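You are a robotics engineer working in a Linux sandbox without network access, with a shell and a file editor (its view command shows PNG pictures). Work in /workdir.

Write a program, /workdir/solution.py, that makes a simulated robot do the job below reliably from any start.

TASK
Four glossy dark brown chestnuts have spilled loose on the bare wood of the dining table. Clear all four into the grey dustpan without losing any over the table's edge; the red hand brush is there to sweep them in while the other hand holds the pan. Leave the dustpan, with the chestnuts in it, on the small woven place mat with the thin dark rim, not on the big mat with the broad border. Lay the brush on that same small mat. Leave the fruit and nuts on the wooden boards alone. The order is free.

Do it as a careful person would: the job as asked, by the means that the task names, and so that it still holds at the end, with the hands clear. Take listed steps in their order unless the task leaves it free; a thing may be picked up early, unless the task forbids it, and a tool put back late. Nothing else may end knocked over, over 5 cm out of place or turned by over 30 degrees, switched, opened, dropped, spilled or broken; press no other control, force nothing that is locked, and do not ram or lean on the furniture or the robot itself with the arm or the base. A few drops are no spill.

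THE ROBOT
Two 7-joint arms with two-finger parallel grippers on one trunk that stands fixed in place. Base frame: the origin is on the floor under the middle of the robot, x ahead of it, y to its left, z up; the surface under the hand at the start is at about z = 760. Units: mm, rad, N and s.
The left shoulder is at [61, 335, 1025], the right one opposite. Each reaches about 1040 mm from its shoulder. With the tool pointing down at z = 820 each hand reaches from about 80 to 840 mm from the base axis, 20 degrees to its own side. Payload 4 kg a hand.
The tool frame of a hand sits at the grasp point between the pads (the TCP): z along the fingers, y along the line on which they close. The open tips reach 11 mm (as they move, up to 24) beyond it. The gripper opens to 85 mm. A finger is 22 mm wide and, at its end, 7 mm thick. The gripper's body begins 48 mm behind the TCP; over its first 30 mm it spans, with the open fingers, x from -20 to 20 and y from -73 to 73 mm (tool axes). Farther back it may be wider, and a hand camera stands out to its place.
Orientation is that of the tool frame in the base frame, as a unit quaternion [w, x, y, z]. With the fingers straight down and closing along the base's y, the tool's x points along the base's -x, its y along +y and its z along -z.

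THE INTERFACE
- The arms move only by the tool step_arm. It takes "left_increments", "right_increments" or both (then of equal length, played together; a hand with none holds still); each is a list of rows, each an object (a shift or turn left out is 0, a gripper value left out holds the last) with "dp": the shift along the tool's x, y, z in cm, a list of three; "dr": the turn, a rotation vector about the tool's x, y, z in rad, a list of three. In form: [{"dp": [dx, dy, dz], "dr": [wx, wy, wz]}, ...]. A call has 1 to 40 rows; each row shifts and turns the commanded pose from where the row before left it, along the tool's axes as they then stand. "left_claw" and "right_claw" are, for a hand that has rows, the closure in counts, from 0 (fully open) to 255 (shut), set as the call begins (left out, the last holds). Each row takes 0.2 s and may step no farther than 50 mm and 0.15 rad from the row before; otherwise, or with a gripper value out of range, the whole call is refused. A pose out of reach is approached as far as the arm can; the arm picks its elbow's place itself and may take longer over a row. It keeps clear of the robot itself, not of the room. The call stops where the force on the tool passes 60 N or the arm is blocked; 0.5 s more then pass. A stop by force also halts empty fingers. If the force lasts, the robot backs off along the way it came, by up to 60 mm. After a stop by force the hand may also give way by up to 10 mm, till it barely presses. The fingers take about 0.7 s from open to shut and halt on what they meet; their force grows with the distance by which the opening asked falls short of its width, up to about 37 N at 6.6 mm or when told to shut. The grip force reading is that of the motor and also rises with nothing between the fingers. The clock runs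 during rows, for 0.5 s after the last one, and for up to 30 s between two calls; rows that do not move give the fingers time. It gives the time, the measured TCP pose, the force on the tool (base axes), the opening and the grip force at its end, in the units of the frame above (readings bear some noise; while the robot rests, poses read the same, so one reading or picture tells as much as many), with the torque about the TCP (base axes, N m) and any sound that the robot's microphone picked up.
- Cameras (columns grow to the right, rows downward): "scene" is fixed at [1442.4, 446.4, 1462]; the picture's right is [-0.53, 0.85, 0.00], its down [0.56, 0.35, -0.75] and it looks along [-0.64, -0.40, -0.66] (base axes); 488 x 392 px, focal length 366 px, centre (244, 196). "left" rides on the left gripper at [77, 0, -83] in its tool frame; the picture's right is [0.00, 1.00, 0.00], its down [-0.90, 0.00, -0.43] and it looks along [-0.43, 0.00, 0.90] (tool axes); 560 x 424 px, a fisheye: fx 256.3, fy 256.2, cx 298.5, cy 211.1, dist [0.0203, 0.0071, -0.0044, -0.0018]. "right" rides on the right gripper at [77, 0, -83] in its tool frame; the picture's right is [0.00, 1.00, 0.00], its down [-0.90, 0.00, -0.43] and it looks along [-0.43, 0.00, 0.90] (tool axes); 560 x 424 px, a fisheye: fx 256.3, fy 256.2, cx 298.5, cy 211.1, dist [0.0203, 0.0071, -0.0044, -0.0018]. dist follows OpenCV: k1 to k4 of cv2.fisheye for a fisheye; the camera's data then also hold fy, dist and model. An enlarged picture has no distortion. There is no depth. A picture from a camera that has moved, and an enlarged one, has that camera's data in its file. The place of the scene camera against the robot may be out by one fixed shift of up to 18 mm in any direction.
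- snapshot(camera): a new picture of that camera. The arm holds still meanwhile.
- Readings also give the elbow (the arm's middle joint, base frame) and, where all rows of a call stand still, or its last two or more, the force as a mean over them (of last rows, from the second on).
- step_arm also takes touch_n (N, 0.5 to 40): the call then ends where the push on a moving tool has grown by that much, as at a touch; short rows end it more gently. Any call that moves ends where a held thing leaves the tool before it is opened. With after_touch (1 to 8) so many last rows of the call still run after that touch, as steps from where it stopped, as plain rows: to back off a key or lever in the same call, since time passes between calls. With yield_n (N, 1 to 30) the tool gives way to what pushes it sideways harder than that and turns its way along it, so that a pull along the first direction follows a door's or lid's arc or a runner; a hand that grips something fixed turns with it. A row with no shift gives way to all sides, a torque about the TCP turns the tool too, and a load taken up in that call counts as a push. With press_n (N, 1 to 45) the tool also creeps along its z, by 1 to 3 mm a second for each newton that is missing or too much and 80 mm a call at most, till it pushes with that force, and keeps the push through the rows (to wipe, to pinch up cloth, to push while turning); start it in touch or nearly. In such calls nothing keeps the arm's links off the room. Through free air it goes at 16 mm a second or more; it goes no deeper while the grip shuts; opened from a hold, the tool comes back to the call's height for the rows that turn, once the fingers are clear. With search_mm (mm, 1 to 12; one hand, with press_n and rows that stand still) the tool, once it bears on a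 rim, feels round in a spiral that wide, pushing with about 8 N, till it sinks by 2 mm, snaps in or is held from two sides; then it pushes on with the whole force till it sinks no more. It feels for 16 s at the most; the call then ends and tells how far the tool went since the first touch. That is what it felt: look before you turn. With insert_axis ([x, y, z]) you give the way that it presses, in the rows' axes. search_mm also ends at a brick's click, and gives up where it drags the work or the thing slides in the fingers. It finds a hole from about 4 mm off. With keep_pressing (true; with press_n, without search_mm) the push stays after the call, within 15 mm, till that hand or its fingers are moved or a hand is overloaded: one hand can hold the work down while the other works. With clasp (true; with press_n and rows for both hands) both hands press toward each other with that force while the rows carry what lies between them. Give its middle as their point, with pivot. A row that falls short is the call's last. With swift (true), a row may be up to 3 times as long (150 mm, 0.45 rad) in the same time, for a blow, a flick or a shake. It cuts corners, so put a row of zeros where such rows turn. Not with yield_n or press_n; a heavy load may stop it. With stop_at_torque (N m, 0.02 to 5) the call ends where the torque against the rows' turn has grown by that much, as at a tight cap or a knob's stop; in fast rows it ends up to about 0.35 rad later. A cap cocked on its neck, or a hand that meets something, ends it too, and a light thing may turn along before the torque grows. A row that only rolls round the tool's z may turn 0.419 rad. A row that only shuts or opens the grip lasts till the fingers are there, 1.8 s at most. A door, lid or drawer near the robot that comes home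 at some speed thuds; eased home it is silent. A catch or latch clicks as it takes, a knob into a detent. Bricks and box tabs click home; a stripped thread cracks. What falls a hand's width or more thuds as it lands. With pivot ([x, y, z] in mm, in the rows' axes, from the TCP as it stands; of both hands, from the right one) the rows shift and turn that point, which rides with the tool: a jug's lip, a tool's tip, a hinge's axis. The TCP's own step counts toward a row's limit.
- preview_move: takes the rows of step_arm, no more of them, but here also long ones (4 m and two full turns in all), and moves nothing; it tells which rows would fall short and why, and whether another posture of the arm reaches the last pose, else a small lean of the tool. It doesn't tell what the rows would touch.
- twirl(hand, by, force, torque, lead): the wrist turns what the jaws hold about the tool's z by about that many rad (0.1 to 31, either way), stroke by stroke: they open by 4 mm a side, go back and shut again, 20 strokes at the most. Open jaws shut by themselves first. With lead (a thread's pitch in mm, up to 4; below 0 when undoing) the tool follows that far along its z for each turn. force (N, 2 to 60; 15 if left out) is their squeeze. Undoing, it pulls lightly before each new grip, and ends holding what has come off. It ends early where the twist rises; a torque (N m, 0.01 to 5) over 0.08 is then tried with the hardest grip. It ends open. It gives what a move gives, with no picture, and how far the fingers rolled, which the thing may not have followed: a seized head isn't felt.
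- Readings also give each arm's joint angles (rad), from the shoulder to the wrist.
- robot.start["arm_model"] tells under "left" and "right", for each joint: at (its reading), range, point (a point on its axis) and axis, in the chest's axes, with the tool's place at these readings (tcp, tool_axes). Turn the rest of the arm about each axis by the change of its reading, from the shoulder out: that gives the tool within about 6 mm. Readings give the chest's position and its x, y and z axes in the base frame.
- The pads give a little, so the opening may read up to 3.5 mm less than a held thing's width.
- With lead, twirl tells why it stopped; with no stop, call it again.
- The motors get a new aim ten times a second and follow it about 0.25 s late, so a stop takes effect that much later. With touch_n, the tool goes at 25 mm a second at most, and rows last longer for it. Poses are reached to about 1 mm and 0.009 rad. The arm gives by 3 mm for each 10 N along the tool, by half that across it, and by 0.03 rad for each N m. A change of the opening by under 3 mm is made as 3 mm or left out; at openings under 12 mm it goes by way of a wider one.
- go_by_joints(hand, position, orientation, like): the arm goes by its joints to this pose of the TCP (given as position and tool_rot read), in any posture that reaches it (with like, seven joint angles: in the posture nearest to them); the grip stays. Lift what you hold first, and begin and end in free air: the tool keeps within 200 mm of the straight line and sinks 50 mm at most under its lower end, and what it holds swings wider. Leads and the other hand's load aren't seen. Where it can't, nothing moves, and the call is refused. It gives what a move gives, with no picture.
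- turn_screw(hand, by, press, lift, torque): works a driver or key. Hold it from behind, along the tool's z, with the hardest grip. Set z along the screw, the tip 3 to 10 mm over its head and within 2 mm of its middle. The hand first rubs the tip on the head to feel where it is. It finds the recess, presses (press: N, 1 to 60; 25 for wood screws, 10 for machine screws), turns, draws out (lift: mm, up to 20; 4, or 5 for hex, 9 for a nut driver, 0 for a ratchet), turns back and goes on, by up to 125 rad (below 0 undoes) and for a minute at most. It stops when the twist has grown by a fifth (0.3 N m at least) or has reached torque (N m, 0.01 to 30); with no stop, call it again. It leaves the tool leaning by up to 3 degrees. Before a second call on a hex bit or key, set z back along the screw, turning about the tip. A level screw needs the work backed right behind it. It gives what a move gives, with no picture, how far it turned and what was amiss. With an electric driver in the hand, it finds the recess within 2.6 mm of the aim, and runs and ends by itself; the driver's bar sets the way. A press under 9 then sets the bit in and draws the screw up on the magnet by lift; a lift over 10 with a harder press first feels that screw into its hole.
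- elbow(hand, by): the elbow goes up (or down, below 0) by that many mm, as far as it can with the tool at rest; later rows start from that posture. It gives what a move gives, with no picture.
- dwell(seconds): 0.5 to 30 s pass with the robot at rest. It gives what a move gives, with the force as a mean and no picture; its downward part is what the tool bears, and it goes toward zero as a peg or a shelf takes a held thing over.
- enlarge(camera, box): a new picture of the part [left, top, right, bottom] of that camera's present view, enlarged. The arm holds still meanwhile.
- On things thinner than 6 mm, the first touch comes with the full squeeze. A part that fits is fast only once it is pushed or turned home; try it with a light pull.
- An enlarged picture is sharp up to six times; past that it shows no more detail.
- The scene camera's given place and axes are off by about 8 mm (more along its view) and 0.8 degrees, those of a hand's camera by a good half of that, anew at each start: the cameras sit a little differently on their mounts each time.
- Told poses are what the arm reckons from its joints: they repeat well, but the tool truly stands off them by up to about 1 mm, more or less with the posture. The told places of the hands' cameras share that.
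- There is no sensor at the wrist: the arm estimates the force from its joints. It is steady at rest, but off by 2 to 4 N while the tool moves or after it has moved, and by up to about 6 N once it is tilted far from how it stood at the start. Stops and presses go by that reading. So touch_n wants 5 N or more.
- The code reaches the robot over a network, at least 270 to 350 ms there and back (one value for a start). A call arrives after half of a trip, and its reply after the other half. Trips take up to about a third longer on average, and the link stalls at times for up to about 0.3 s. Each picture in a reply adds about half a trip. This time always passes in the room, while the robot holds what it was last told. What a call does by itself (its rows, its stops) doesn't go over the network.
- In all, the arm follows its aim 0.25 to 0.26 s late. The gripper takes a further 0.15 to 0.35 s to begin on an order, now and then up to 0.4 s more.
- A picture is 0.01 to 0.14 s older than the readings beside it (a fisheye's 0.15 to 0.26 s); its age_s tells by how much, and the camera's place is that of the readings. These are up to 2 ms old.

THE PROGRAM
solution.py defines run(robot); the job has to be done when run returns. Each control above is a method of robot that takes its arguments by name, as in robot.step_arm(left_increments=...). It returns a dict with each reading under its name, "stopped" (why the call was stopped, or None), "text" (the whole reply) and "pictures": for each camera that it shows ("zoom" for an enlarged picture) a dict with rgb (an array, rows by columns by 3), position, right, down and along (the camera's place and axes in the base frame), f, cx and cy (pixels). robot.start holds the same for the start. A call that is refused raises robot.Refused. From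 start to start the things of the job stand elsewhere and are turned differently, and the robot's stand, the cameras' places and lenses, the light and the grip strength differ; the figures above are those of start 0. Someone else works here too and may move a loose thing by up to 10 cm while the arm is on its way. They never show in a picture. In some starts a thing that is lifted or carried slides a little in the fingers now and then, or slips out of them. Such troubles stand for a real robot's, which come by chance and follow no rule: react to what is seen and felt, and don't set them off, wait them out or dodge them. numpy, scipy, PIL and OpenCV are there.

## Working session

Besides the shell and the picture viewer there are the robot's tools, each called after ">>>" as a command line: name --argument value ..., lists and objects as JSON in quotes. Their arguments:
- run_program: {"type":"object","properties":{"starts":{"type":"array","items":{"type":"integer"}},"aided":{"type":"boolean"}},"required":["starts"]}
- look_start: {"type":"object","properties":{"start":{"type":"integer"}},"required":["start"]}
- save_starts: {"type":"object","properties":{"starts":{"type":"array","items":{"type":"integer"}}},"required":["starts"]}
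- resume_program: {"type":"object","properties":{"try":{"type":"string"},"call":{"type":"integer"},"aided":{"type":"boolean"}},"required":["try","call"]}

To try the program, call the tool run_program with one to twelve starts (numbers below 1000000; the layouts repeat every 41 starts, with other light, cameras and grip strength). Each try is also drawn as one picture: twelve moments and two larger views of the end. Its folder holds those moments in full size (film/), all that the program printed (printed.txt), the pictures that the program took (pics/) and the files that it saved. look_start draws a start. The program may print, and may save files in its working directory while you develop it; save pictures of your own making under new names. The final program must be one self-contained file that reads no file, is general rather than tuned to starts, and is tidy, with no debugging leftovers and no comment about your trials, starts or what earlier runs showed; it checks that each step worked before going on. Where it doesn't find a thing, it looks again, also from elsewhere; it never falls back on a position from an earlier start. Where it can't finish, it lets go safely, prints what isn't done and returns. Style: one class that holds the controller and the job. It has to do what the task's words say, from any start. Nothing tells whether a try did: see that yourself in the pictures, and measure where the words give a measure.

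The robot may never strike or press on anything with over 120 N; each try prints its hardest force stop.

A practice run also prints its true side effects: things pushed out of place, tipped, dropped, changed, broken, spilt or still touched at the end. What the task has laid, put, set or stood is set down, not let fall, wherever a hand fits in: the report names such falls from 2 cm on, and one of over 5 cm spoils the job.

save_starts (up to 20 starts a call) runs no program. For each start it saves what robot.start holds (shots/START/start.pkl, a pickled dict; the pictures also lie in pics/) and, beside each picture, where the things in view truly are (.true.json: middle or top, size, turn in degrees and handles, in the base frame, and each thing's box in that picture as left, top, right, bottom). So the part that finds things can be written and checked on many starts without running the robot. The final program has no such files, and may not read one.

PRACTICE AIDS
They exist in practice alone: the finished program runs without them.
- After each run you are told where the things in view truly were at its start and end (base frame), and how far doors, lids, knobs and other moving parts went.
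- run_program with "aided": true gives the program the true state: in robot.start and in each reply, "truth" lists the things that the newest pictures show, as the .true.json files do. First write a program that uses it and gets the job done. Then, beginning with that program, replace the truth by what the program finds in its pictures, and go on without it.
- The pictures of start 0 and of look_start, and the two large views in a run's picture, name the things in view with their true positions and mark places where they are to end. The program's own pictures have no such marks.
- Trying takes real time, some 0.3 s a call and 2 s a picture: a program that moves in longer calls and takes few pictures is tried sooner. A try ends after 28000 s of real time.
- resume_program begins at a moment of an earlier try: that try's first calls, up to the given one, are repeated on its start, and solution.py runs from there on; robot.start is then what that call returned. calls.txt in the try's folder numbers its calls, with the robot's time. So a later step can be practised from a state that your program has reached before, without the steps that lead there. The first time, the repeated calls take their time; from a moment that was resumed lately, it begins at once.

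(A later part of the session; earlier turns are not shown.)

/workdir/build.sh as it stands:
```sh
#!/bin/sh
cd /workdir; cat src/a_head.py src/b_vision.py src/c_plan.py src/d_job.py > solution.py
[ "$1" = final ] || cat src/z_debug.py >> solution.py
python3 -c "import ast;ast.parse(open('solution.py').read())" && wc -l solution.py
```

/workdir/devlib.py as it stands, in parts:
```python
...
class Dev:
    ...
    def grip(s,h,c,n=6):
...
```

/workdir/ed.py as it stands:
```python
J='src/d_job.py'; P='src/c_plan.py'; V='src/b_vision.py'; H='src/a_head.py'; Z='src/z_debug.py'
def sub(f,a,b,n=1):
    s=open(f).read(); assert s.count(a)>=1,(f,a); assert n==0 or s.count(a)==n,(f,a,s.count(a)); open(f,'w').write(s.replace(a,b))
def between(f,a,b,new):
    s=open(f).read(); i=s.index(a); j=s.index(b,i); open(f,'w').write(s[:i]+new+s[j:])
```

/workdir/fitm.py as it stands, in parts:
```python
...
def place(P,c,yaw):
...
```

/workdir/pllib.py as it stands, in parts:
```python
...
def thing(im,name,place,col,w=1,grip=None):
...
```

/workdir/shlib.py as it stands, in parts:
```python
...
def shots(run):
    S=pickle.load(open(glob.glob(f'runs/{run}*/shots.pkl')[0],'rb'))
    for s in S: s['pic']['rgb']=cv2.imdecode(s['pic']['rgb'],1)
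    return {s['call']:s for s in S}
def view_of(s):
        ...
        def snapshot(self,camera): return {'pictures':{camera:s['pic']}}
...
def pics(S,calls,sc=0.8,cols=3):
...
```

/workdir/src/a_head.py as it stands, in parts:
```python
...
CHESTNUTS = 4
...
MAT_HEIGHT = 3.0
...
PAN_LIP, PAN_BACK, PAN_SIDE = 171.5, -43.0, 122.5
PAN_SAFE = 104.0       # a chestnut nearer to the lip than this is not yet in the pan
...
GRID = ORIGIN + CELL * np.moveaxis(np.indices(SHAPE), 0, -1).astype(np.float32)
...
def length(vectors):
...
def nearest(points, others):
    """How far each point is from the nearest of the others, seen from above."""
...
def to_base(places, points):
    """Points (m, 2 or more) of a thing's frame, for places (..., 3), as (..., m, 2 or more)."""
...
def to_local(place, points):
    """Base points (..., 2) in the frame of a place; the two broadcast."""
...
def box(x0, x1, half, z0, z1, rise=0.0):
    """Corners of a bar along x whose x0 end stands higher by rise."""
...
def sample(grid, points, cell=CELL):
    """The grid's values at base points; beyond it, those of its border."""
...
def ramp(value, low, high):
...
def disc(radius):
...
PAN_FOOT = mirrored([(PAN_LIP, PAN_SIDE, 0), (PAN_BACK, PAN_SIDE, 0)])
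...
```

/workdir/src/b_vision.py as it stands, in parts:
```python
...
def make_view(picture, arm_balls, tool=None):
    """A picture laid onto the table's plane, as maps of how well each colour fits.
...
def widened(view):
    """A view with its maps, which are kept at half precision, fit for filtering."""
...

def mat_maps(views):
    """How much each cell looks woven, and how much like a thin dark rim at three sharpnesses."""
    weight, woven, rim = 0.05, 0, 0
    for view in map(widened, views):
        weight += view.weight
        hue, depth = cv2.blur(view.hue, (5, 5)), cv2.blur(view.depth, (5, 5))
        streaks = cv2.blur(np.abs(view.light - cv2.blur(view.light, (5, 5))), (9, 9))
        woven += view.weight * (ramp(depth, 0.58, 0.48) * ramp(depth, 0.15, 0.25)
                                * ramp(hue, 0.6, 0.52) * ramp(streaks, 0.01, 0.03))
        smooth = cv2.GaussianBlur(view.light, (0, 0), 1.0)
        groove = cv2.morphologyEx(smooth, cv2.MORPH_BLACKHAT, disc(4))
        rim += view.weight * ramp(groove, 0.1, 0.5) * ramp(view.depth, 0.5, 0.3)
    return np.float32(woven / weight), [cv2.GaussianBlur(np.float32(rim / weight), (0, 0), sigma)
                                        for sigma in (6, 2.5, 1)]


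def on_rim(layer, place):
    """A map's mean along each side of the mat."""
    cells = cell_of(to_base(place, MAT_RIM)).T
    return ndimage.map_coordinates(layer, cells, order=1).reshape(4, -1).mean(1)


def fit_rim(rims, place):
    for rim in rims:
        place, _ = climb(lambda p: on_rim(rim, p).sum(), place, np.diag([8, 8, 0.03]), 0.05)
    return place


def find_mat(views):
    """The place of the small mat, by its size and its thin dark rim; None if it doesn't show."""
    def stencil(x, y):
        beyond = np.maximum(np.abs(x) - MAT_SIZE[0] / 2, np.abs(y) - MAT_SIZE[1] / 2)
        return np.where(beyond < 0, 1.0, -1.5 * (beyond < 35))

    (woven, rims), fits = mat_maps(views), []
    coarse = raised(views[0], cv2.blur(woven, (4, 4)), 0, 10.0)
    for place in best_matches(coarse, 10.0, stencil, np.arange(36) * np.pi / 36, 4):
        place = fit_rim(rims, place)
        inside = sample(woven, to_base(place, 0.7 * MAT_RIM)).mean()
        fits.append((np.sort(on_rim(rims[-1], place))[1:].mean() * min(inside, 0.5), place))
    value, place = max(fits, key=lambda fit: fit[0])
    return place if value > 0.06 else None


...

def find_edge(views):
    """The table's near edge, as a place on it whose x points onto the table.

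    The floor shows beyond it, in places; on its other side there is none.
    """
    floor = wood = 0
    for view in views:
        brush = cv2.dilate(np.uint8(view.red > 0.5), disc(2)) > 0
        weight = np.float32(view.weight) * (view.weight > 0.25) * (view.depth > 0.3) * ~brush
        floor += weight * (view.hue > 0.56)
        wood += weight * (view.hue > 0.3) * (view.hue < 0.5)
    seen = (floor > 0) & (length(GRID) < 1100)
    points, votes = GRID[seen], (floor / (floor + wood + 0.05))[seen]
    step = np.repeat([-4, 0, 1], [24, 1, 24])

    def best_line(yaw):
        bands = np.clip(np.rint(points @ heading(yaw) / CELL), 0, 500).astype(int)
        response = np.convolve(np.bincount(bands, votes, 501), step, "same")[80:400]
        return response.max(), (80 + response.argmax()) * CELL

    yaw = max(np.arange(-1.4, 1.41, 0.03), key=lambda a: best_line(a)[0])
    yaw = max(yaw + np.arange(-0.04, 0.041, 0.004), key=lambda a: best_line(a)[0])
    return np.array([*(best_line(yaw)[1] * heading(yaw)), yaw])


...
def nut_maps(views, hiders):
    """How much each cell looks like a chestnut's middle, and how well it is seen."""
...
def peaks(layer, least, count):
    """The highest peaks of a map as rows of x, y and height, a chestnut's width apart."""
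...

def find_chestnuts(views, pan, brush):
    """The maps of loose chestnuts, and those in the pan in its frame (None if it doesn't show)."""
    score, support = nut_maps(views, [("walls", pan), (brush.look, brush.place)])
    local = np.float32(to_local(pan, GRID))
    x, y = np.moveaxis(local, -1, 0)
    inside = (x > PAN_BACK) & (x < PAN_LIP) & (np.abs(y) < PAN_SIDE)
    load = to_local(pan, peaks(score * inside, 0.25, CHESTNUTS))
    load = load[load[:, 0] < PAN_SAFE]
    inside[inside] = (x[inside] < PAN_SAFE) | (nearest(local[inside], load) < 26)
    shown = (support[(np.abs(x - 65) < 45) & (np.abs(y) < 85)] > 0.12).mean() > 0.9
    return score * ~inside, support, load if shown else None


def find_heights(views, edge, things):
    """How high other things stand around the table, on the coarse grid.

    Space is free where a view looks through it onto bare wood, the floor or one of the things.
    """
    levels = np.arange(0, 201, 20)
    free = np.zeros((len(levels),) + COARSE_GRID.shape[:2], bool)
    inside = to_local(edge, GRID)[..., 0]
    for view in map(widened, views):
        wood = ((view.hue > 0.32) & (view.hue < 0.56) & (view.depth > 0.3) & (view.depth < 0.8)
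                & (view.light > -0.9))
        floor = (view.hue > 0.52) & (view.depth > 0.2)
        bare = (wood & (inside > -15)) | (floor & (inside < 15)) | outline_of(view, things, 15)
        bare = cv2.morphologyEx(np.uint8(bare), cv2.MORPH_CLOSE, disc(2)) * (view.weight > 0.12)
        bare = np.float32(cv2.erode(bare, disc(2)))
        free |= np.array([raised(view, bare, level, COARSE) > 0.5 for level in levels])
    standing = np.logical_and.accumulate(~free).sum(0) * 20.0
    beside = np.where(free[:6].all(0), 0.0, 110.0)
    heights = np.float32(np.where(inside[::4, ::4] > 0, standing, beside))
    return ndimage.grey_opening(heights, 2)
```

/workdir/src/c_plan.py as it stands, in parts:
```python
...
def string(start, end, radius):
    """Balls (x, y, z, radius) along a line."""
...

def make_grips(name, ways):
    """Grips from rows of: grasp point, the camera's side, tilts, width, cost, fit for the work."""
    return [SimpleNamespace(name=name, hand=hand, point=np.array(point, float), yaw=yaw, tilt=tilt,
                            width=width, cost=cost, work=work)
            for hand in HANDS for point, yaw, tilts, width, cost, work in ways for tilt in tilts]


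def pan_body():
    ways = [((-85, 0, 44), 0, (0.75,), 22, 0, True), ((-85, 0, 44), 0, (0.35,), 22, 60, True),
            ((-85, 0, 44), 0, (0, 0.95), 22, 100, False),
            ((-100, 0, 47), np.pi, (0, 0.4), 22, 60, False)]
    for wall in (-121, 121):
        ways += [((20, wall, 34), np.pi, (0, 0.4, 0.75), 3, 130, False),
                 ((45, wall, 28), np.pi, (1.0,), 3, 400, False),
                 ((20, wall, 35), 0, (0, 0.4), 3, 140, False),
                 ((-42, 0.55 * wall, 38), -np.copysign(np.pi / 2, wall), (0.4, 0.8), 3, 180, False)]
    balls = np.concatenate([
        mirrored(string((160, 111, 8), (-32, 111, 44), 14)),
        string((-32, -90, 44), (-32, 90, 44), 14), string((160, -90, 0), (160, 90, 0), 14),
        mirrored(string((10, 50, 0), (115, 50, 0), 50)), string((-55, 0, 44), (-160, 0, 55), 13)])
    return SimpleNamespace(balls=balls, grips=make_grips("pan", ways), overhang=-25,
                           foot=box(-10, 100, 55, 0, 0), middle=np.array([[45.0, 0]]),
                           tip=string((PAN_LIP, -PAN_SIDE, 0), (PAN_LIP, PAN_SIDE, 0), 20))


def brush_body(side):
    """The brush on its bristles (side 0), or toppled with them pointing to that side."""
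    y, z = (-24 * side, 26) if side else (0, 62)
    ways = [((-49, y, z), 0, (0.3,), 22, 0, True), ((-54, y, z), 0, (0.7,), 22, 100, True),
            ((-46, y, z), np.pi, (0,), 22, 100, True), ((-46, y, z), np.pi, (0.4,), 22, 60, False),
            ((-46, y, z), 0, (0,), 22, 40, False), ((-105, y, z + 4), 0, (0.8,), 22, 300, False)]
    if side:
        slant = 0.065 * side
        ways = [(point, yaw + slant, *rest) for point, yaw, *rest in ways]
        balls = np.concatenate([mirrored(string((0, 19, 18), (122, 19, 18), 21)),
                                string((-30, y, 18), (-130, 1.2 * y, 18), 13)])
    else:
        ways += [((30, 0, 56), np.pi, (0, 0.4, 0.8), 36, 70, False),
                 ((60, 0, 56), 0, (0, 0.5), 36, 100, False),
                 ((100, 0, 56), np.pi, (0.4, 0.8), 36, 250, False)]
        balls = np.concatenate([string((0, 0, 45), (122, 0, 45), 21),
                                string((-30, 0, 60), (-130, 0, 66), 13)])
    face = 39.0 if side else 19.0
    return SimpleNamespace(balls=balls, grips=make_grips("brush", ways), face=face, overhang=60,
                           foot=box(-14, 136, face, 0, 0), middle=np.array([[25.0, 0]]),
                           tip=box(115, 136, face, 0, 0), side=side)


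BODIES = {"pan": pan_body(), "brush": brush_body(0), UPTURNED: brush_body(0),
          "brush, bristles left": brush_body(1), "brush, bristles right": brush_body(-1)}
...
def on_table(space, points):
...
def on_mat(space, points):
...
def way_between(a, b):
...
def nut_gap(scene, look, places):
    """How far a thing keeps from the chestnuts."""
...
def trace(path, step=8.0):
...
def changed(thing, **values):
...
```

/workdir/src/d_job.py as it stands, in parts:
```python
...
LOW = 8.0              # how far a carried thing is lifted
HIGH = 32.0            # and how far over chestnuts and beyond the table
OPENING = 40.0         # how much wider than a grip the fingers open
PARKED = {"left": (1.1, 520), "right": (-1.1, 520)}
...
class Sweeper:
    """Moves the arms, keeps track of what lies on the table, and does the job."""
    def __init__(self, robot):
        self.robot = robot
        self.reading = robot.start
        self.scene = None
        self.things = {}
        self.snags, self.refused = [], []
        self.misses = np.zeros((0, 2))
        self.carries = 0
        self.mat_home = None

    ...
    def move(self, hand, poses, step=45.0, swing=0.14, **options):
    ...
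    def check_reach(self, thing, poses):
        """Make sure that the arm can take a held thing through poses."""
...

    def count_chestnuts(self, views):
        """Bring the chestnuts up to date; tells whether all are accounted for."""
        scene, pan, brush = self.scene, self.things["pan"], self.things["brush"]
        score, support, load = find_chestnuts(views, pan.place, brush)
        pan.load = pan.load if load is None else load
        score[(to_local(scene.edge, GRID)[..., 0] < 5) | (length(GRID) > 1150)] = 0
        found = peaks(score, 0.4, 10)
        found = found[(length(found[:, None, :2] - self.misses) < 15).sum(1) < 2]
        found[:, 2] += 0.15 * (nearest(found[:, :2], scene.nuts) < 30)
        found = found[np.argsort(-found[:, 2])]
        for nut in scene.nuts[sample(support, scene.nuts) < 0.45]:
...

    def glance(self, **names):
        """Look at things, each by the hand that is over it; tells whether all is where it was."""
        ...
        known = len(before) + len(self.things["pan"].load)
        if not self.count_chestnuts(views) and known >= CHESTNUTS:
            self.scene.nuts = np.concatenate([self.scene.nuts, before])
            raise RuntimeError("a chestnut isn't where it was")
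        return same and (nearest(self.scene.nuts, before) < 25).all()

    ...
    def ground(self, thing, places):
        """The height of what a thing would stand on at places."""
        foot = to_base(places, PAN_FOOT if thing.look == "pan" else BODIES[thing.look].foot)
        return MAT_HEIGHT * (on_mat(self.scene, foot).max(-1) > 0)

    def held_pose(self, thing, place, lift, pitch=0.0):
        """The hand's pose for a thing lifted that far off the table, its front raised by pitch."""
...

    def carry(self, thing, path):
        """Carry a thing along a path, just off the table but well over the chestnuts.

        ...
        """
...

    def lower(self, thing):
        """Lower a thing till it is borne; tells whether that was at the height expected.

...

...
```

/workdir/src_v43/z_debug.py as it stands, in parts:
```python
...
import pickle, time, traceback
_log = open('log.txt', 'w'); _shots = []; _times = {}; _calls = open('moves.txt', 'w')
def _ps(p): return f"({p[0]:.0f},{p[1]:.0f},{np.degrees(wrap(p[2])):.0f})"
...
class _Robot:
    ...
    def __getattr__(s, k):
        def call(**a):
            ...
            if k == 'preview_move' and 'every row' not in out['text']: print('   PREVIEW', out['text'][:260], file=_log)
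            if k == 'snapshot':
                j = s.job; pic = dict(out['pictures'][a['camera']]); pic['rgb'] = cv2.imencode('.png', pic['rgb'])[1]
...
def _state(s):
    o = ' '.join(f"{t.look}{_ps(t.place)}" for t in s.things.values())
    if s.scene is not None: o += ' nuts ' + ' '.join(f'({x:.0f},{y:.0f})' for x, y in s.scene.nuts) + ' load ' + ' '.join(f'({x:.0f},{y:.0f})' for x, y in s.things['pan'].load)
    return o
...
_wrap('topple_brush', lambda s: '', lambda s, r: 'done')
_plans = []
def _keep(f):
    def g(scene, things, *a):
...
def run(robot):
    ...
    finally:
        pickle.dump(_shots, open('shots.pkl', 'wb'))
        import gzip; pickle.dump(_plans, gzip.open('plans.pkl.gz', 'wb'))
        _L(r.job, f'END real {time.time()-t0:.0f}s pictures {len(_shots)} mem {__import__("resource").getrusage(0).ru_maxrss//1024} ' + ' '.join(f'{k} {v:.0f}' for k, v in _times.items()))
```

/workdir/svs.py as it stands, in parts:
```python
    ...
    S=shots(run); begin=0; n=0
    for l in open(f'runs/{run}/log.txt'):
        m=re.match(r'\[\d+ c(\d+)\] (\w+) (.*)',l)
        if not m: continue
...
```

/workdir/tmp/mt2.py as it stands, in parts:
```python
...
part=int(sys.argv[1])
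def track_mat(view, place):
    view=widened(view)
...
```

```bash
cd /workdir && cat > tmp/x.py <<'E'
from ed import *
between(V,'def mat_maps(views):','def on_rim(','''def grooves(view, radius):
    """How much darker than its surroundings each cell is, in lines up to that radius."""
    return cv2.morphologyEx(cv2.GaussianBlur(view.light, (0, 0), 1.0), cv2.MORPH_BLACKHAT,
                            disc(radius))


def blurs(layer):
    return [cv2.GaussianBlur(np.float32(layer), (0, 0), sigma) for sigma in (6, 2.5, 1)]


''')
sub(V,'''def fit_rim(rims, place):
''','''def fit_rim(rims, place):
    """Fit the mat's rim to ever sharper maps, beginning at a place."""
''')
sub(V,'''    (woven, rims), fits = mat_maps(views), []
''','''    weight, woven, rim = 0.05, 0, 0
    for view in map(widened, views):
        weight += view.weight
        hue, depth = cv2.blur(view.hue, (5, 5)), cv2.blur(view.depth, (5, 5))
        streaks = cv2.blur(np.abs(view.light - cv2.blur(view.light, (5, 5))), (9, 9))
        woven += view.weight * (ramp(depth, 0.58, 0.48) * ramp(depth, 0.15, 0.25)
                                * ramp(hue, 0.6, 0.52) * ramp(streaks, 0.01, 0.03))
        rim += view.weight * ramp(grooves(view, 4), 0.1, 0.5) * ramp(view.depth, 0.5, 0.3)
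    woven, rims, fits = np.float32(woven / weight), blurs(rim / weight), []
''')
between(V,'def track_mat(view, place):','def find_edge(views):','''def sight_mat(picture, place):
    """The mat's rim map and place in a picture of the fixed camera, near where it is known."""
    view = widened(make_view(picture, []))
    rims = blurs(ramp(grooves(view, 5), 0.08, 0.4) * ramp(view.depth, 0.66, 0.5) * (view.weight > 0))
    fits = [fit_rim(rims, place + shift)
            for shift in itertools.product((-55, 0, 55), (-55, 0, 55), (-0.15, 0, 0.15))]
    return SimpleNamespace(rim=rims[-1], place=max(fits, key=lambda p: on_rim(rims[-1], p).sum()))


def mat_moved(before, now):
    """Whether two sights of the mat differ, each fitting its own picture clearly better."""
    return way_between(before.place, now.place) > 15 and all(
        on_rim(own.rim, own.place).mean() > 1.3 * on_rim(own.rim, other.place).mean() + 0.02
        for own, other in ((before, now), (now, before)))


''')
# chestnuts
between(V,'def find_chestnuts(views, pan, brush):','def find_heights(','''def in_pan(pan, points):
    x, y = np.moveaxis(to_local(pan, points), -1, 0)
    return (x > PAN_BACK) & (x < PAN_SAFE) & (np.abs(y) < PAN_SIDE)


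''')
between(J,'    def count_chestnuts(self, views):','    def glance(self','''    def count_chestnuts(self, views, trust=0.0):
        """Bring the chestnuts up to date; tells whether all are accounted for.

        Known ones rank higher by trust, and are kept where the views don't show their spots.
        """
        scene, pan, brush = self.scene, self.things["pan"], self.things["brush"]
        score, support = nut_maps(views, [("walls", pan.place), (brush.look, brush.place)])
        score[((on_table(scene, GRID) < 5) | (length(GRID) > 1150)) & ~in_pan(pan.place, GRID)] = 0
        known = np.concatenate([scene.nuts, to_base(pan.place, pan.load)])
        found = peaks(score, 0.25, 16)
        apart = nearest(found, known)
        found[:, 2] += np.where(in_pan(pan.place, found), 0.23,
                                0.08 * (apart < 30) - 0.5 * trust * (apart > 200))
        believed = (found[:, 2] > 0.48) & ((length(found[:, None, :2] - self.misses) < 15).sum(1) < 2)
        found[:, 2] += trust * (apart < 30)
        found = found[believed]
        for nut in scene.nuts[sample(support, scene.nuts) < 0.45]:
            found[(length(found[:, :2] - nut) < 28) & ~in_pan(pan.place, found), :2] = nut
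        unclear = (support < 0.2 + 0.05 * self.searches) | (cv2.dilate(score, disc(3)) > 0.25)
        hidden = known[sample(unclear, known) & (nearest(known, found) > 30)]
        found = np.concatenate([found, np.insert(hidden, 2, 0.48 + trust, 1)])
        found = found[np.argsort(-found[:, 2])]
        inside, best = in_pan(pan.place, found), np.arange(len(found)) < CHESTNUTS
        plain = found[:, 2] > np.where(on_table(scene, found) > 40, 0.7, 0.85)
        scene.nuts = found[~inside & (best | plain), :2]
        pan.load = to_local(pan.place, found[inside & best])
        return len(found) >= CHESTNUTS

''')
sub(J,'''        if not self.count_chestnuts(views) and known >= CHESTNUTS:
''','''        if not self.count_chestnuts(views, 0.4) and known >= CHESTNUTS:
            self.searches += 1
''')
sub(J,"        self.carries = 0\n","        self.carries = self.searches = 0\n")
between(J,'''    def carry(self, thing, path):''','''    def lower(self, thing):''','''    def sight_mat(self):
        return sight_mat(self.robot.snapshot(camera="scene")["pictures"]["scene"], self.scene.mat)

    def carry(self, thing, path):
        """Carry a thing along a path, just off the table but well over the chestnuts.

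        One that slides down in the fingers could push the mat along. So it keeps rising as it
        passes onto the mat, and goes on from there in stages while the mat is watched.
        """
        hand, body = thing.grip.hand, BODIES[thing.look]
        step, pitch = (12, 0.035) if len(thing.load) else (18, 0.01)
        places = trace(np.concatenate([[thing.place], path[1:]]), step)
        inside = on_mat(self.scene, to_base(places, body.sole))
        lifts = LOW + (HIGH - LOW) * np.max([
            ndimage.maximum_filter1d(nut_gap(self.scene, thing.look, places) < 10, 5),
            ramp(on_table(self.scene, to_base(places, body.middle))[:, 0], 10, -20),
            0.85 * np.sqrt(ramp(inside, -25, 15).mean(-1))], 0)
        poses = [self.held_pose(thing, place, lift, pitch) for place, lift in zip(places, lifts)]
        self.check_reach(thing, poses)
        over = np.flatnonzero(inside.max(-1) > 0)
        before = self.sight_mat() if len(over) else None
        thing.down = False
        self.move(hand, poses[:1], 8)
        self.carries += 1
        for stage in np.split(np.arange(len(poses)), over[STAGE // step:-1:STAGE // step]):
            self.move(hand, [poses[number] for number in stage])
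            now = before and self.sight_mat()
            if before and mat_moved(before, now):
                self.scene.mat = self.scene.mat + now.place - before.place
                thing.sag += lifts[stage[-1]] - MAT_HEIGHT
                raise RuntimeError(f"the {thing.grip.name} has slid down and pushes the mat")

''')
sub(J,'''OPENING = 40.0 ''','''STAGE = 72             # how far it goes over the mat between two looks
OPENING = 40.0 ''')
sub(J,'''        foot = to_base(places, PAN_FOOT if thing.look == "pan" else BODIES[thing.look].foot)
        return MAT_HEIGHT * (on_mat(self.scene, foot).max(-1) > 0)
''','''        sole = to_base(places, BODIES[thing.look].sole)
        return MAT_HEIGHT * (on_mat(self.scene, sole).max(-1) > 0)
''')
sub(P,"tip=string((PAN_LIP, -PAN_SIDE, 0), (PAN_LIP, PAN_SIDE, 0), 20))","sole=spread(PAN_BACK, PAN_LIP, PAN_SIDE))")
sub(P,"tip=box(115, 136, face, 0, 0), side=side)","sole=spread(-14, 136, face), side=side)")
sub(P,'''def make_grips(name, ways):''','''def spread(x0, x1, half):
    """Nine points over a rectangle along x."""
    return np.array([(x, y) for x in (x0, (x0 + x1) / 2, x1) for y in (-half, 0, half)], float)


def make_grips(name, ways):''')
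sub(Z,"if k == 'snapshot':","if k == 'snapshot' and a['camera'] == 'scene': _scenes.append((s.n, cv2.imencode('.jpg', out['pictures']['scene']['rgb'][..., ::-1])[1]))\n            elif k == 'snapshot':")
sub(Z,"_shots = [];","_shots = []; _scenes = [];")
sub(Z,"        pickle.dump(_shots, open('shots.pkl', 'wb'))\n","        pickle.dump(_shots, open('shots.pkl', 'wb')); pickle.dump(_scenes, open('scenes.pkl', 'wb'))\n")
sub(Z,"_plans = []\n","""_moved = mat_moved
def mat_moved(a, b):
    r = _moved(a, b); d = way_between(a.place, b.place)
    if d > 6: print(f'   MAT {r} {d:.0f} ' + ' '.join(f'{100*on_rim(x.rim, y.place).mean():.0f}' for x, y in ((a, a), (a, b), (b, b), (b, a))), file=_log)
    return r
_plans = []
""")
E
python3 - < tmp/x.py; awk 'length>100{print FILENAME": "FNR": "$0}' src/[a-d]_*.py; grep -n "find_chestnuts\|PAN_FOOT" src/*.py
```

```text
src/b_vision.py: 280:     rims = blurs(ramp(grooves(view, 5), 0.08, 0.4) * ramp(view.depth, 0.66, 0.5) * (view.weight > 0))
src/d_job.py: 250:         believed = (found[:, 2] > 0.48) & ((length(found[:, None, :2] - self.misses) < 15).sum(1) < 2)
src/a_head.py:129:PAN_FOOT = mirrored([(PAN_LIP, PAN_SIDE, 0), (PAN_BACK, PAN_SIDE, 0)])
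src/a_head.py:139:    "pan": [("shaded", np.concatenate([PAN_RIM, PAN_FOOT])), ("grey", PAN_RIM),
```

```bash
cd /workdir && cat > tmp/x.py <<'E'
from ed import *
sub(V,'''    rims = blurs(ramp(grooves(view, 5), 0.08, 0.4) * ramp(view.depth, 0.66, 0.5) * (view.weight > 0))
''','''    dull = ramp(view.depth, 0.66, 0.5) * (view.weight > 0)
    rims = blurs(ramp(grooves(view, 5), 0.08, 0.4) * dull)
''')
sub(J,'''        found = peaks(score, 0.25, 16)
''','''        found = peaks(score, 0.25, 16)
        found = found[(length(found[:, None, :2] - self.misses) < 15).sum(1) < 2]
''')
sub(J,'''        believed = (found[:, 2] > 0.48) & ((length(found[:, None, :2] - self.misses) < 15).sum(1) < 2)
        found[:, 2] += trust * (apart < 30)
        found = found[believed]
''','''        found = (found + np.outer(apart < 30, [0, 0, trust]))[found[:, 2] > 0.48]
''')
sub(J,"STAGE = 72 ","STAGE = 60 ")
E
python3 - < tmp/x.py; cat > gl.py <<'E'
# usage: gl.py PART PATTERNS -> replay recorded glances, print where the outcome differs
from shlib import *
import re
part=int(sys.argv[1]); n=0
runs=sorted(d[5:] for p in sys.argv[2:] for d in glob.glob(f'runs/{p}*') if os.path.exists(d+'/shots.pkl'))
pts=lambda t: np.array([[float(a),float(b)] for a,b in re.findall(r'\((-?\d+),(-?\d+)\)',t)]).reshape(-1,2)
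for run in runs[part::2]:
    S=shots(run); k0=0
    for l in open(f'runs/{run}/log.txt'):
        m=re.match(r'\[\d+ c(\d+)\] (\w+) (.*)',l)
        if not m: continue
        c,k,r=int(m.group(1)),m.group(2),m.group(3)
        if k=='survey': E=np.array([float(x) for x in re.search(r'edge\((-?\d+),(-?\d+),(-?\d+)\)',r).groups()])*[1,1,np.pi/180]
        alarm=k=='EXC' and "isn't where" in r
        if not (k=='glance' or alarm): continue
        k0+=1
        if k0>45 and not alarm: continue
        cs=[x for x in (c-1,c) if x in S]; s=S[cs[0]]
        class R:
            start=s['reading']
            def snapshot(self,camera): return {'pictures':{camera:next(S[x]['pic'] for x in cs if S[x]['hand']==camera)}}
        j=Sweeper(R()); j.things={a:changed(t) for a,t in s['things'].items()}; j.scene=SimpleNamespace(edge=E,nuts=s['nuts'].copy())
        V=[j.view(S[x]['hand']) for x in cs]
        nxt=next((S[x] for x in S if x>c),None)
        for a,t in j.things.items():
            if not t.grip and len(cs)==1 and nxt and nxt['things'] and way_between(nxt['things'][a].place,t.place)<25: t.place=nxt['things'][a].place
        ok=j.count_chestnuts(V,0.4); n+=1
        nuts,load=(pts(t) for t in r.split(' nuts')[-1].split('load'))
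        N,L=j.scene.nuts,j.things['pan'].load
        if alarm or not ok or len(N)!=len(nuts) or len(L)!=len(load) or (len(N) and nearest(N,nuts).max()>12):
            f=lambda A:' '.join(f'({x:.0f},{y:.0f})' for x,y in A)
            print(run[:3],run[9:],c,'ALARM' if alarm else '',f'was {f(nuts)} | {f(load)}  now',ok,f(N),'|',f(L),flush=True)
print('glances',n)
E
(timeout 560 python3 gl.py 0 046 042 > tmp/o0.txt 2>&1 & timeout 560 python3 gl.py 1 046 042 > tmp/o1.txt 2>&1; wait); sort -k1,2 -k3n tmp/o0.txt tmp/o1.txt | cut -c1-220
```

```text
042 16402 86  was (565,-448) (542,-120) | (89,-19) (72,-55) (98,-61)  now True (565,-448) (542,-120) | (89,-19) (72,-55)
042 16402 92  was (562,-455) (542,-120) | (89,-19) (72,-55) (98,-61)  now True (562,-455) (542,-120) | (71,-50) (68,-12)
042 16405 76  was (702,-300) (728,-202) (548,-160) (498,190) |   now True (702,-300) (728,-202) (548,-160) (728,-152) | 
042 16437 83  was (715,-392) (498,-418) (558,-120) (722,-138) |   now True (715,-392) (572,-200) (558,-120) (722,-138) | 
042 16437 130  was (555,-118) (560,-188) (498,-418) | (87,-1) (44,-4)  now True (555,-118) (560,-188) (498,-418) | (87,-1)
042 16437 134  was (555,-118) (560,-188) (498,-418) | (87,-1) (44,-4)  now True (555,-118) (560,-188) (498,-418) | (87,-1)
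042 16437 277  was (562,-192) | (36,-0) (73,39) (73,-2)  now True (562,-192) (1088,140) (1058,110) | (61,12)
046 16419 317 ALARM was (440,-322) (440,-322) | (44,-45) (79,-30)  now True (440,-322) | (44,-45) (79,-30) (-24,31)
046 16419 348 ALARM was (440,-322) (440,-322) | (44,-45) (78,-28)  now True (440,-322) | (44,-45) (78,-28) (-24,31)
046 16419 379 ALARM was (440,-322) (440,-322) | (45,-44) (78,-30)  now True (440,-322) | (45,-44) (78,-30) (-25,28)
046 16419 474 ALARM was (535,-342) (535,-345) | (70,-26) (34,-47)  now True (535,-342) | (70,-26) (34,-47) (-13,24)
046 16419 525 ALARM was (535,-342) (535,-345) | (74,-25) (38,-49)  now True (535,-342) | (74,-25) (38,-49) (-16,31)
046 16419 576 ALARM was (535,-342) (535,-345) | (77,-25) (40,-48)  now True (535,-342) | (77,-25) (40,-48) (-17,29)
046 16419 627 ALARM was (535,-342) (535,-345) | (77,-24) (38,-45)  now True (535,-342) | (77,-24) (38,-45) (-15,29)
046 16419 678 ALARM was (535,-342) (535,-342) | (81,-26) (40,-48)  now True (535,-342) | (81,-26) (40,-48) (-14,32)
046 16419 729 ALARM was (535,-342) (535,-342) | (80,-24) (41,-45)  now True (535,-342) | (80,-24) (41,-45) (-15,37)
046 16419 775 ALARM was (535,-340) (535,-342) | (79,-25) (42,-44)  now True (535,-340) | (79,-25) (42,-44) (-14,39)
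046 16419 826 ALARM was (535,-342) (535,-342) | (78,-25) (40,-44)  now True (535,-342) | (78,-25) (40,-44) (-16,38)
046 16419 877 ALARM was (535,-342) (535,-345) | (81,-24) (41,-44)  now True (535,-342) | (81,-24) (41,-44) (-14,39)
046 16419 928 ALARM was (535,-342) (535,-345) | (83,-24) (40,-45)  now True (535,-342) | (83,-24) (40,-45) (-14,42)
046 16419 979 ALARM was (535,-342) (535,-342) | (80,-24) (38,-45)  now True (535,-342) | (80,-24) (38,-45) (-16,46)
046 16419 1030 ALARM was (535,-342) (535,-342) | (84,-25) (40,-44)  now True (535,-342) | (84,-25) (40,-44) (-16,48)
046 16419 1081 ALARM was (535,-342) (535,-345) | (86,-25) (41,-44)  now True (535,-342) | (86,-25) (41,-44) (-15,52)
046 20503 346  was (515,-325) (575,-205) | (68,7) (71,46) (95,54)  now True (515,-325) (575,-205) | (68,7) (71,46)
046 20503 350  was (515,-325) (575,-205) | (68,7) (71,46) (95,54)  now True (515,-325) (575,-205) | (68,7) (71,46)
046 20503 362  was (575,-205) | (68,7) (71,46) (95,54)  now True (518,-320) (575,-205) | (68,7) (71,46)
046 20503 371 ALARM was (575,-205) (575,-205) | (74,8) (67,42)  now False (575,-205) | (74,8) (67,42)
046 20503 420  was (825,-590) (578,-202) | (75,43) (71,8)  now True (518,-325) (492,-310) (578,-202) | (57,38) (54,9)
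046 20517 248 ALARM was (491,-297) | (84,23) (74,-52) (87,-15)  now False  | (84,23) (74,-52) (87,-15)
046 20517 451  was (538,-278) | (76,-50) (82,16) (85,-12)  now False (538,-278) | (62,-40) (73,-10)
046 20533 356  was (522,-232) (555,-38) | (35,4) (65,2)  now True (522,-232) (522,-232) (555,-38) | (35,4) (65,2)
046 20533 414  was (515,-285) | (27,3) (72,21) (57,-9)  now False (515,-285) | (64,34) (43,7)
046 20538 192  was (518,-165) (615,-142) (835,-598) | (86,-40)  now True (518,-165) (615,-142) (515,-422) | (71,-33)
046 20538 203  was (518,-165) (615,-150) (835,-598) | (86,-40)  now True (518,-165) (615,-150) (835,-598) (835,-598) | 
046 20538 234  was (710,-120) (510,-170) (835,-598) | (82,-36) (57,-31)  now True (710,-120) (510,-170) (835,-598) | (82,-36)
glances 174
glances 294
```

```bash
cd /workdir && cat > tmp/x.py <<'E'
from ed import *
between(J,'    def count_chestnuts(self, views, trust=0.0):','    def glance(self','''    def count_chestnuts(self, views, trust=0.0):
        """Bring the chestnuts up to date; tells whether all are accounted for.

        Known ones rank higher by trust, and are kept where the views don't show their spots.
        """
        scene, pan, brush = self.scene, self.things["pan"], self.things["brush"]
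        found, score, support = find_chestnuts(views, scene.edge, pan.place, brush)
        found = found[(length(found[:, None, :2] - self.misses) < 15).sum(1) < 2]
        known = np.concatenate([scene.nuts, to_base(pan.place, pan.load)])
        apart = length(found[:, None, :2] - known)
        rows, columns = np.nonzero(apart == apart.min(0, initial=30))
        old, far = np.isin(np.arange(len(found)), rows), nearest(found, known) > 200
        found[:, 2] += np.where(in_pan(pan.place, found), 0.23, 0.08 * old - 0.5 * trust * far)
        vague = sample(support, known[columns]) < 0.45
        found[rows[vague], :2] = known[columns[vague]]
        found = (found + np.outer(old, [0, 0, trust]))[found[:, 2] > 0.48]

        unclear = (support < 0.2 + 0.05 * self.searches) | (cv2.dilate(score, disc(3)) > 0.25)
        hidden = known[sample(unclear, known) & (nearest(known, found) > 25)]
        found = np.concatenate([found, np.insert(hidden, 2, 0.48 + trust, 1)])
        found = found[np.argsort(-found[:, 2])]
        inside, best = in_pan(pan.place, found), np.arange(len(found)) < CHESTNUTS
        plain = found[:, 2] > np.where(on_table(scene, found) > 40, 0.7, 0.85)
        scene.nuts = found[~inside & (best | plain), :2]
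        pan.load = to_local(pan.place, found[inside & best])
        return len(found) >= CHESTNUTS

''')
sub(V,'''def find_heights(views, edge, things):''','''def find_chestnuts(views, edge, pan, brush):
    """What looks like a chestnut, as rows of x, y and score, and the maps that tell so.

    The inside of the pan counts as unseen unless most of its floor shows.
    """
    score, support = nut_maps(views, [("walls", pan), (brush.look, brush.place)])
    inside = in_pan(pan, GRID)
    score[((to_local(edge, GRID)[..., 0] < 5) | (length(GRID) > 1150)) & ~inside] = 0
    found = peaks(score, 0.25, 16)
    floor = (np.abs(to_local(pan, GRID) - (65, 0)) < (45, 85)).all(-1)
    if (support[floor] > 0.12).mean() > 0.9:
        return found, score, support
    return found[~in_pan(pan, found)], score, support * ~inside


def find_heights(views, edge, things):''')
E
python3 - < tmp/x.py; (timeout 570 python3 gl.py 0 046 042 > tmp/o0.txt 2>&1 & timeout 570 python3 gl.py 1 046 042 > tmp/o1.txt 2>&1; wait); sort -k1,2 -k3n tmp/o0.txt tmp/o1.txt | grep -v "16419.*ALARM.*now True" | cut -c1-220
```

```text
042 16402 86  was (565,-448) (542,-120) | (89,-19) (72,-55) (98,-61)  now True (565,-448) (542,-120) | (72,-55) (89,-19)
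042 16402 92  was (562,-455) (542,-120) | (89,-19) (72,-55) (98,-61)  now True (562,-455) (542,-120) | (89,-19) (72,-55)
042 16405 76  was (702,-300) (728,-202) (548,-160) (498,190) |   now True (702,-300) (728,-202) (548,-160) (728,-152) | 
042 16405 87  was (498,190) (548,-160) | (69,-20) (74,40) (69,10)  now True (498,190) (548,-160) | (69,10) (69,-20)
042 16405 116  was (498,190) | (59,-27) (69,45) (39,15) (71,0)  now True (498,190) | (59,-27) (69,45) (71,0)
042 16437 83  was (715,-392) (498,-418) (558,-120) (722,-138) |   now True (715,-392) (572,-200) (558,-120) (722,-138) | 
042 16437 130  was (555,-118) (560,-188) (498,-418) | (87,-1) (44,-4)  now True (555,-118) (560,-188) (498,-418) | (87,-1)
042 16437 134  was (555,-118) (560,-188) (498,-418) | (87,-1) (44,-4)  now True (555,-118) (560,-188) (498,-418) | (87,-1)
046 20503 335  was (515,-325) (575,-205) | (68,7) (71,46) (95,54)  now True (515,-325) (575,-205) | (68,7) (70,45)
046 20503 346  was (515,-325) (575,-205) | (68,7) (71,46) (95,54)  now True (515,-325) (575,-205) | (68,7) (71,46)
046 20503 350  was (515,-325) (575,-205) | (68,7) (71,46) (95,54)  now True (515,-325) (575,-205) | (68,7) (71,46)
046 20503 362  was (575,-205) | (68,7) (71,46) (95,54)  now True (518,-320) (575,-205) | (68,7) (71,46)
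046 20503 371 ALARM was (575,-205) (575,-205) | (74,8) (67,42)  now True (575,-205) | (74,8) (67,42) (95,54)
046 20503 420  was (825,-590) (578,-202) | (75,43) (71,8)  now True (518,-325) (578,-202) | (75,43) (71,8)
046 20503 436  was (825,-590) (578,-202) | (73,8) (69,43) (92,54)  now True (825,-590) (578,-202) | (71,8) (69,43)
046 20517 248 ALARM was (491,-297) | (84,23) (74,-52) (87,-15)  now False  | (79,23) (74,-52) (84,-17)
046 20529 125  was (702,-438) (718,-410) | (39,2) (72,5)  now True (718,-410) (828,-578) | (39,2) (72,5)
046 20538 192  was (518,-165) (615,-142) (835,-598) | (86,-40)  now True (518,-165) (615,-142) (528,-415) | (86,-40)
046 20538 234  was (710,-120) (510,-170) (835,-598) | (82,-36) (57,-31)  now True (710,-120) (510,-170) (835,-598) | (82,-36)
046 20538 242  was (510,-170) (835,-598) | (57,-33) (82,-31) (32,-36)  now True (510,-170) (835,-598) | (57,-33) (82,-31)
glances 174
glances 294
```

```bash
cd /workdir && cat > tmp/x.py <<'E'
from ed import *
sub(J,"np.insert(hidden, 2, 0.48 + trust, 1)","np.insert(hidden, 2, 0.48 + trust / 2, 1)")
E
python3 - < tmp/x.py; grep -B6 "c125\]" runs/046_start20529/log.txt | cut -c1-200; python3 - <<'E'
from shlib import *
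S=shots('046_start20529'); V=[view_of(S[c]) for c in (124,125)]; T=S[124]['things']
f,sc,su=find_chestnuts(V,np.array([487,0,0.]),T['pan'].place,T['brush'])
print(S[124]['nuts'],sample(su,S[124]['nuts']),sample(cv2.dilate(sc,disc(3)),S[124]['nuts'])); print(f*[1,1,100])
pics(S,[124,125],0.8,2)
E
```

```text
[253 c111] follow b
[266 c114] carry brush (625,-400,15)(600,-500,90)(575,-500,105)(475,-425,105)(424,-351,60) j[-1.1  0.5 -0.8  2.2  0.1  0.5  1.3]
[266 c116] glance ok  (568,-335) (510,-302) load (39,2) (72,5)
[266 c116] stroke gather 2 cost 987 (424,-351,60)->(647,-480,60)
[285 c123] carry brush (621,-465,60) j[-0.8  0.9 -0.6  1.4  0.2  0.9  1.3]
[285 c123] stroke sag 0.2
[285 c125] glance ok  (702,-438) (718,-410) load (39,2) (72,5)
[285 c125] follow b
[[ 715.2 -420.3]
 [ 714.9 -420.8]] [0.7 0.7] [0.5 0.5]
[[ 827.5 -577.5   55.9]
 [ 702.5 -437.5   54.2]
 [ 717.5 -410.    50.8]
 [ 492.5  -65.    41.1]
 [ 492.5 -457.5   34.3]
 [ 817.5 -602.5   27.5]
 [ 492.5  -92.5   26.7]
 [ 492.5 -290.    26.6]]
```

View /workdir/tmp/m1.png

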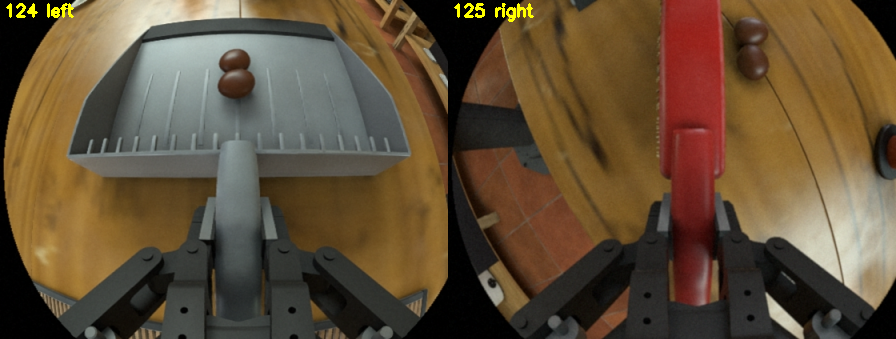

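```bash
cd /workdir && cat > tmp/x.py <<'E'
from ed import *
sub(J,'''        old, far = np.isin(np.arange(len(found)), rows), nearest(found, known) > 200
        found[:, 2] += np.where(in_pan(pan.place, found), 0.23, 0.08 * old - 0.5 * trust * far)
''','''        old, gap = np.isin(np.arange(len(found)), rows), nearest(found, known)
        found[:, 2] += np.where(in_pan(pan.place, found), 0.23,
                                0.08 * (gap < 30) - trust / 2 * ramp(gap, 40, 160))
''')
E
python3 - < tmp/x.py; (timeout 570 python3 gl.py 0 046 042 > tmp/o0.txt 2>&1 & timeout 570 python3 gl.py 1 046 042 > tmp/o1.txt 2>&1; wait); sort -k1,2 -k3n tmp/o0.txt tmp/o1.txt | grep -v "16419.*ALARM.*now True" | cut -c1-200;  awk 'length>100{print FILENAME": "FNR": "$0}' src/[a-d]_*.py; ./build.sh; python3 -m pyflakes solution.py 2>/dev/null | head; rm -rf src_v44; cp -r src src_v44
```

```text
042 16402 86  was (565,-448) (542,-120) | (89,-19) (72,-55) (98,-61)  now True (565,-448) (542,-120) | (72,-55) (89,-19)
042 16402 92  was (562,-455) (542,-120) | (89,-19) (72,-55) (98,-61)  now True (562,-455) (542,-120) | (89,-19) (72,-55)
042 16405 76  was (702,-300) (728,-202) (548,-160) (498,190) |   now True (702,-300) (728,-202) (548,-160) (728,-152) | 
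042 16405 87  was (498,190) (548,-160) | (69,-20) (74,40) (69,10)  now True (498,190) | (69,10) (69,-20) (74,40)
042 16405 116  was (498,190) | (59,-27) (69,45) (39,15) (71,0)  now True (498,190) | (59,-27) (69,45) (71,0)
042 16419 247  was (662,-335) (1028,-202) (1062,-212) (442,-322) |   now False (662,-335) (442,-322) (1028,-202) | 
042 16437 83  was (715,-392) (498,-418) (558,-120) (722,-138) |   now True (715,-392) (572,-200) (558,-120) (722,-138) | 
042 16437 130  was (555,-118) (560,-188) (498,-418) | (87,-1) (44,-4)  now True (555,-118) (560,-188) (498,-418) | (87,-1)
042 16437 134  was (555,-118) (560,-188) (498,-418) | (87,-1) (44,-4)  now True (555,-118) (560,-188) (498,-418) | (87,-1)
042 16437 159  was (648,-148) (560,-188) (498,-418) | (89,-1) (46,-5)  now True (648,-148) (560,-188) | (87,-3) (46,-5)
042 16437 167  was (562,-190) (748,-140) (498,-418) | (88,-4) (47,-8)  now True (562,-190) (748,-140) | (89,-1) (47,-8)
042 16437 174  was (748,-142) (562,-190) (498,-418) | (92,-2) (47,-8)  now True (748,-142) (562,-190) | (88,-4) (47,-8)
042 16437 183  was (562,-190) (498,-418) | (74,40) (42,-4) (76,-2)  now True (562,-190) | (74,40) (42,-4) (76,-2)
046 20503 335  was (515,-325) (575,-205) | (68,7) (71,46) (95,54)  now True (515,-325) (575,-205) | (68,7) (70,45)
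046 20503 346  was (515,-325) (575,-205) | (68,7) (71,46) (95,54)  now True (515,-325) (575,-205) | (68,7) (71,46)
046 20503 350  was (515,-325) (575,-205) | (68,7) (71,46) (95,54)  now True (515,-325) (575,-205) | (68,7) (71,46)
046 20503 362  was (575,-205) | (68,7) (71,46) (95,54)  now True (518,-320) (575,-205) | (68,7) (71,46)
046 20503 371 ALARM was (575,-205) (575,-205) | (74,8) (67,42)  now True (575,-205) | (74,8) (67,42) (95,54)
046 20503 420  was (825,-590) (578,-202) | (75,43) (71,8)  now True (518,-325) (578,-202) | (75,43) (71,8)
046 20503 436  was (825,-590) (578,-202) | (73,8) (69,43) (92,54)  now True (825,-590) (578,-202) | (71,8) (69,43)
046 20517 248 ALARM was (491,-297) | (84,23) (74,-52) (87,-15)  now False  | (79,23) (74,-52) (84,-17)
046 20533 151  was (560,-35) (605,-282) (520,-232) | (81,5)  now True (560,-35) (605,-282) (510,-242) | (81,5)
046 20538 192  was (518,-165) (615,-142) (835,-598) | (86,-40)  now True (518,-165) (615,-142) (528,-415) | (86,-40)
046 20538 234  was (710,-120) (510,-170) (835,-598) | (82,-36) (57,-31)  now True (710,-120) (510,-170) (835,-598) | (82,-36)
046 20538 242  was (510,-170) (835,-598) | (57,-33) (82,-31) (32,-36)  now True (510,-170) (835,-598) | (57,-33) (82,-31)
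glances 174
glances 294
1936 solution.py
```

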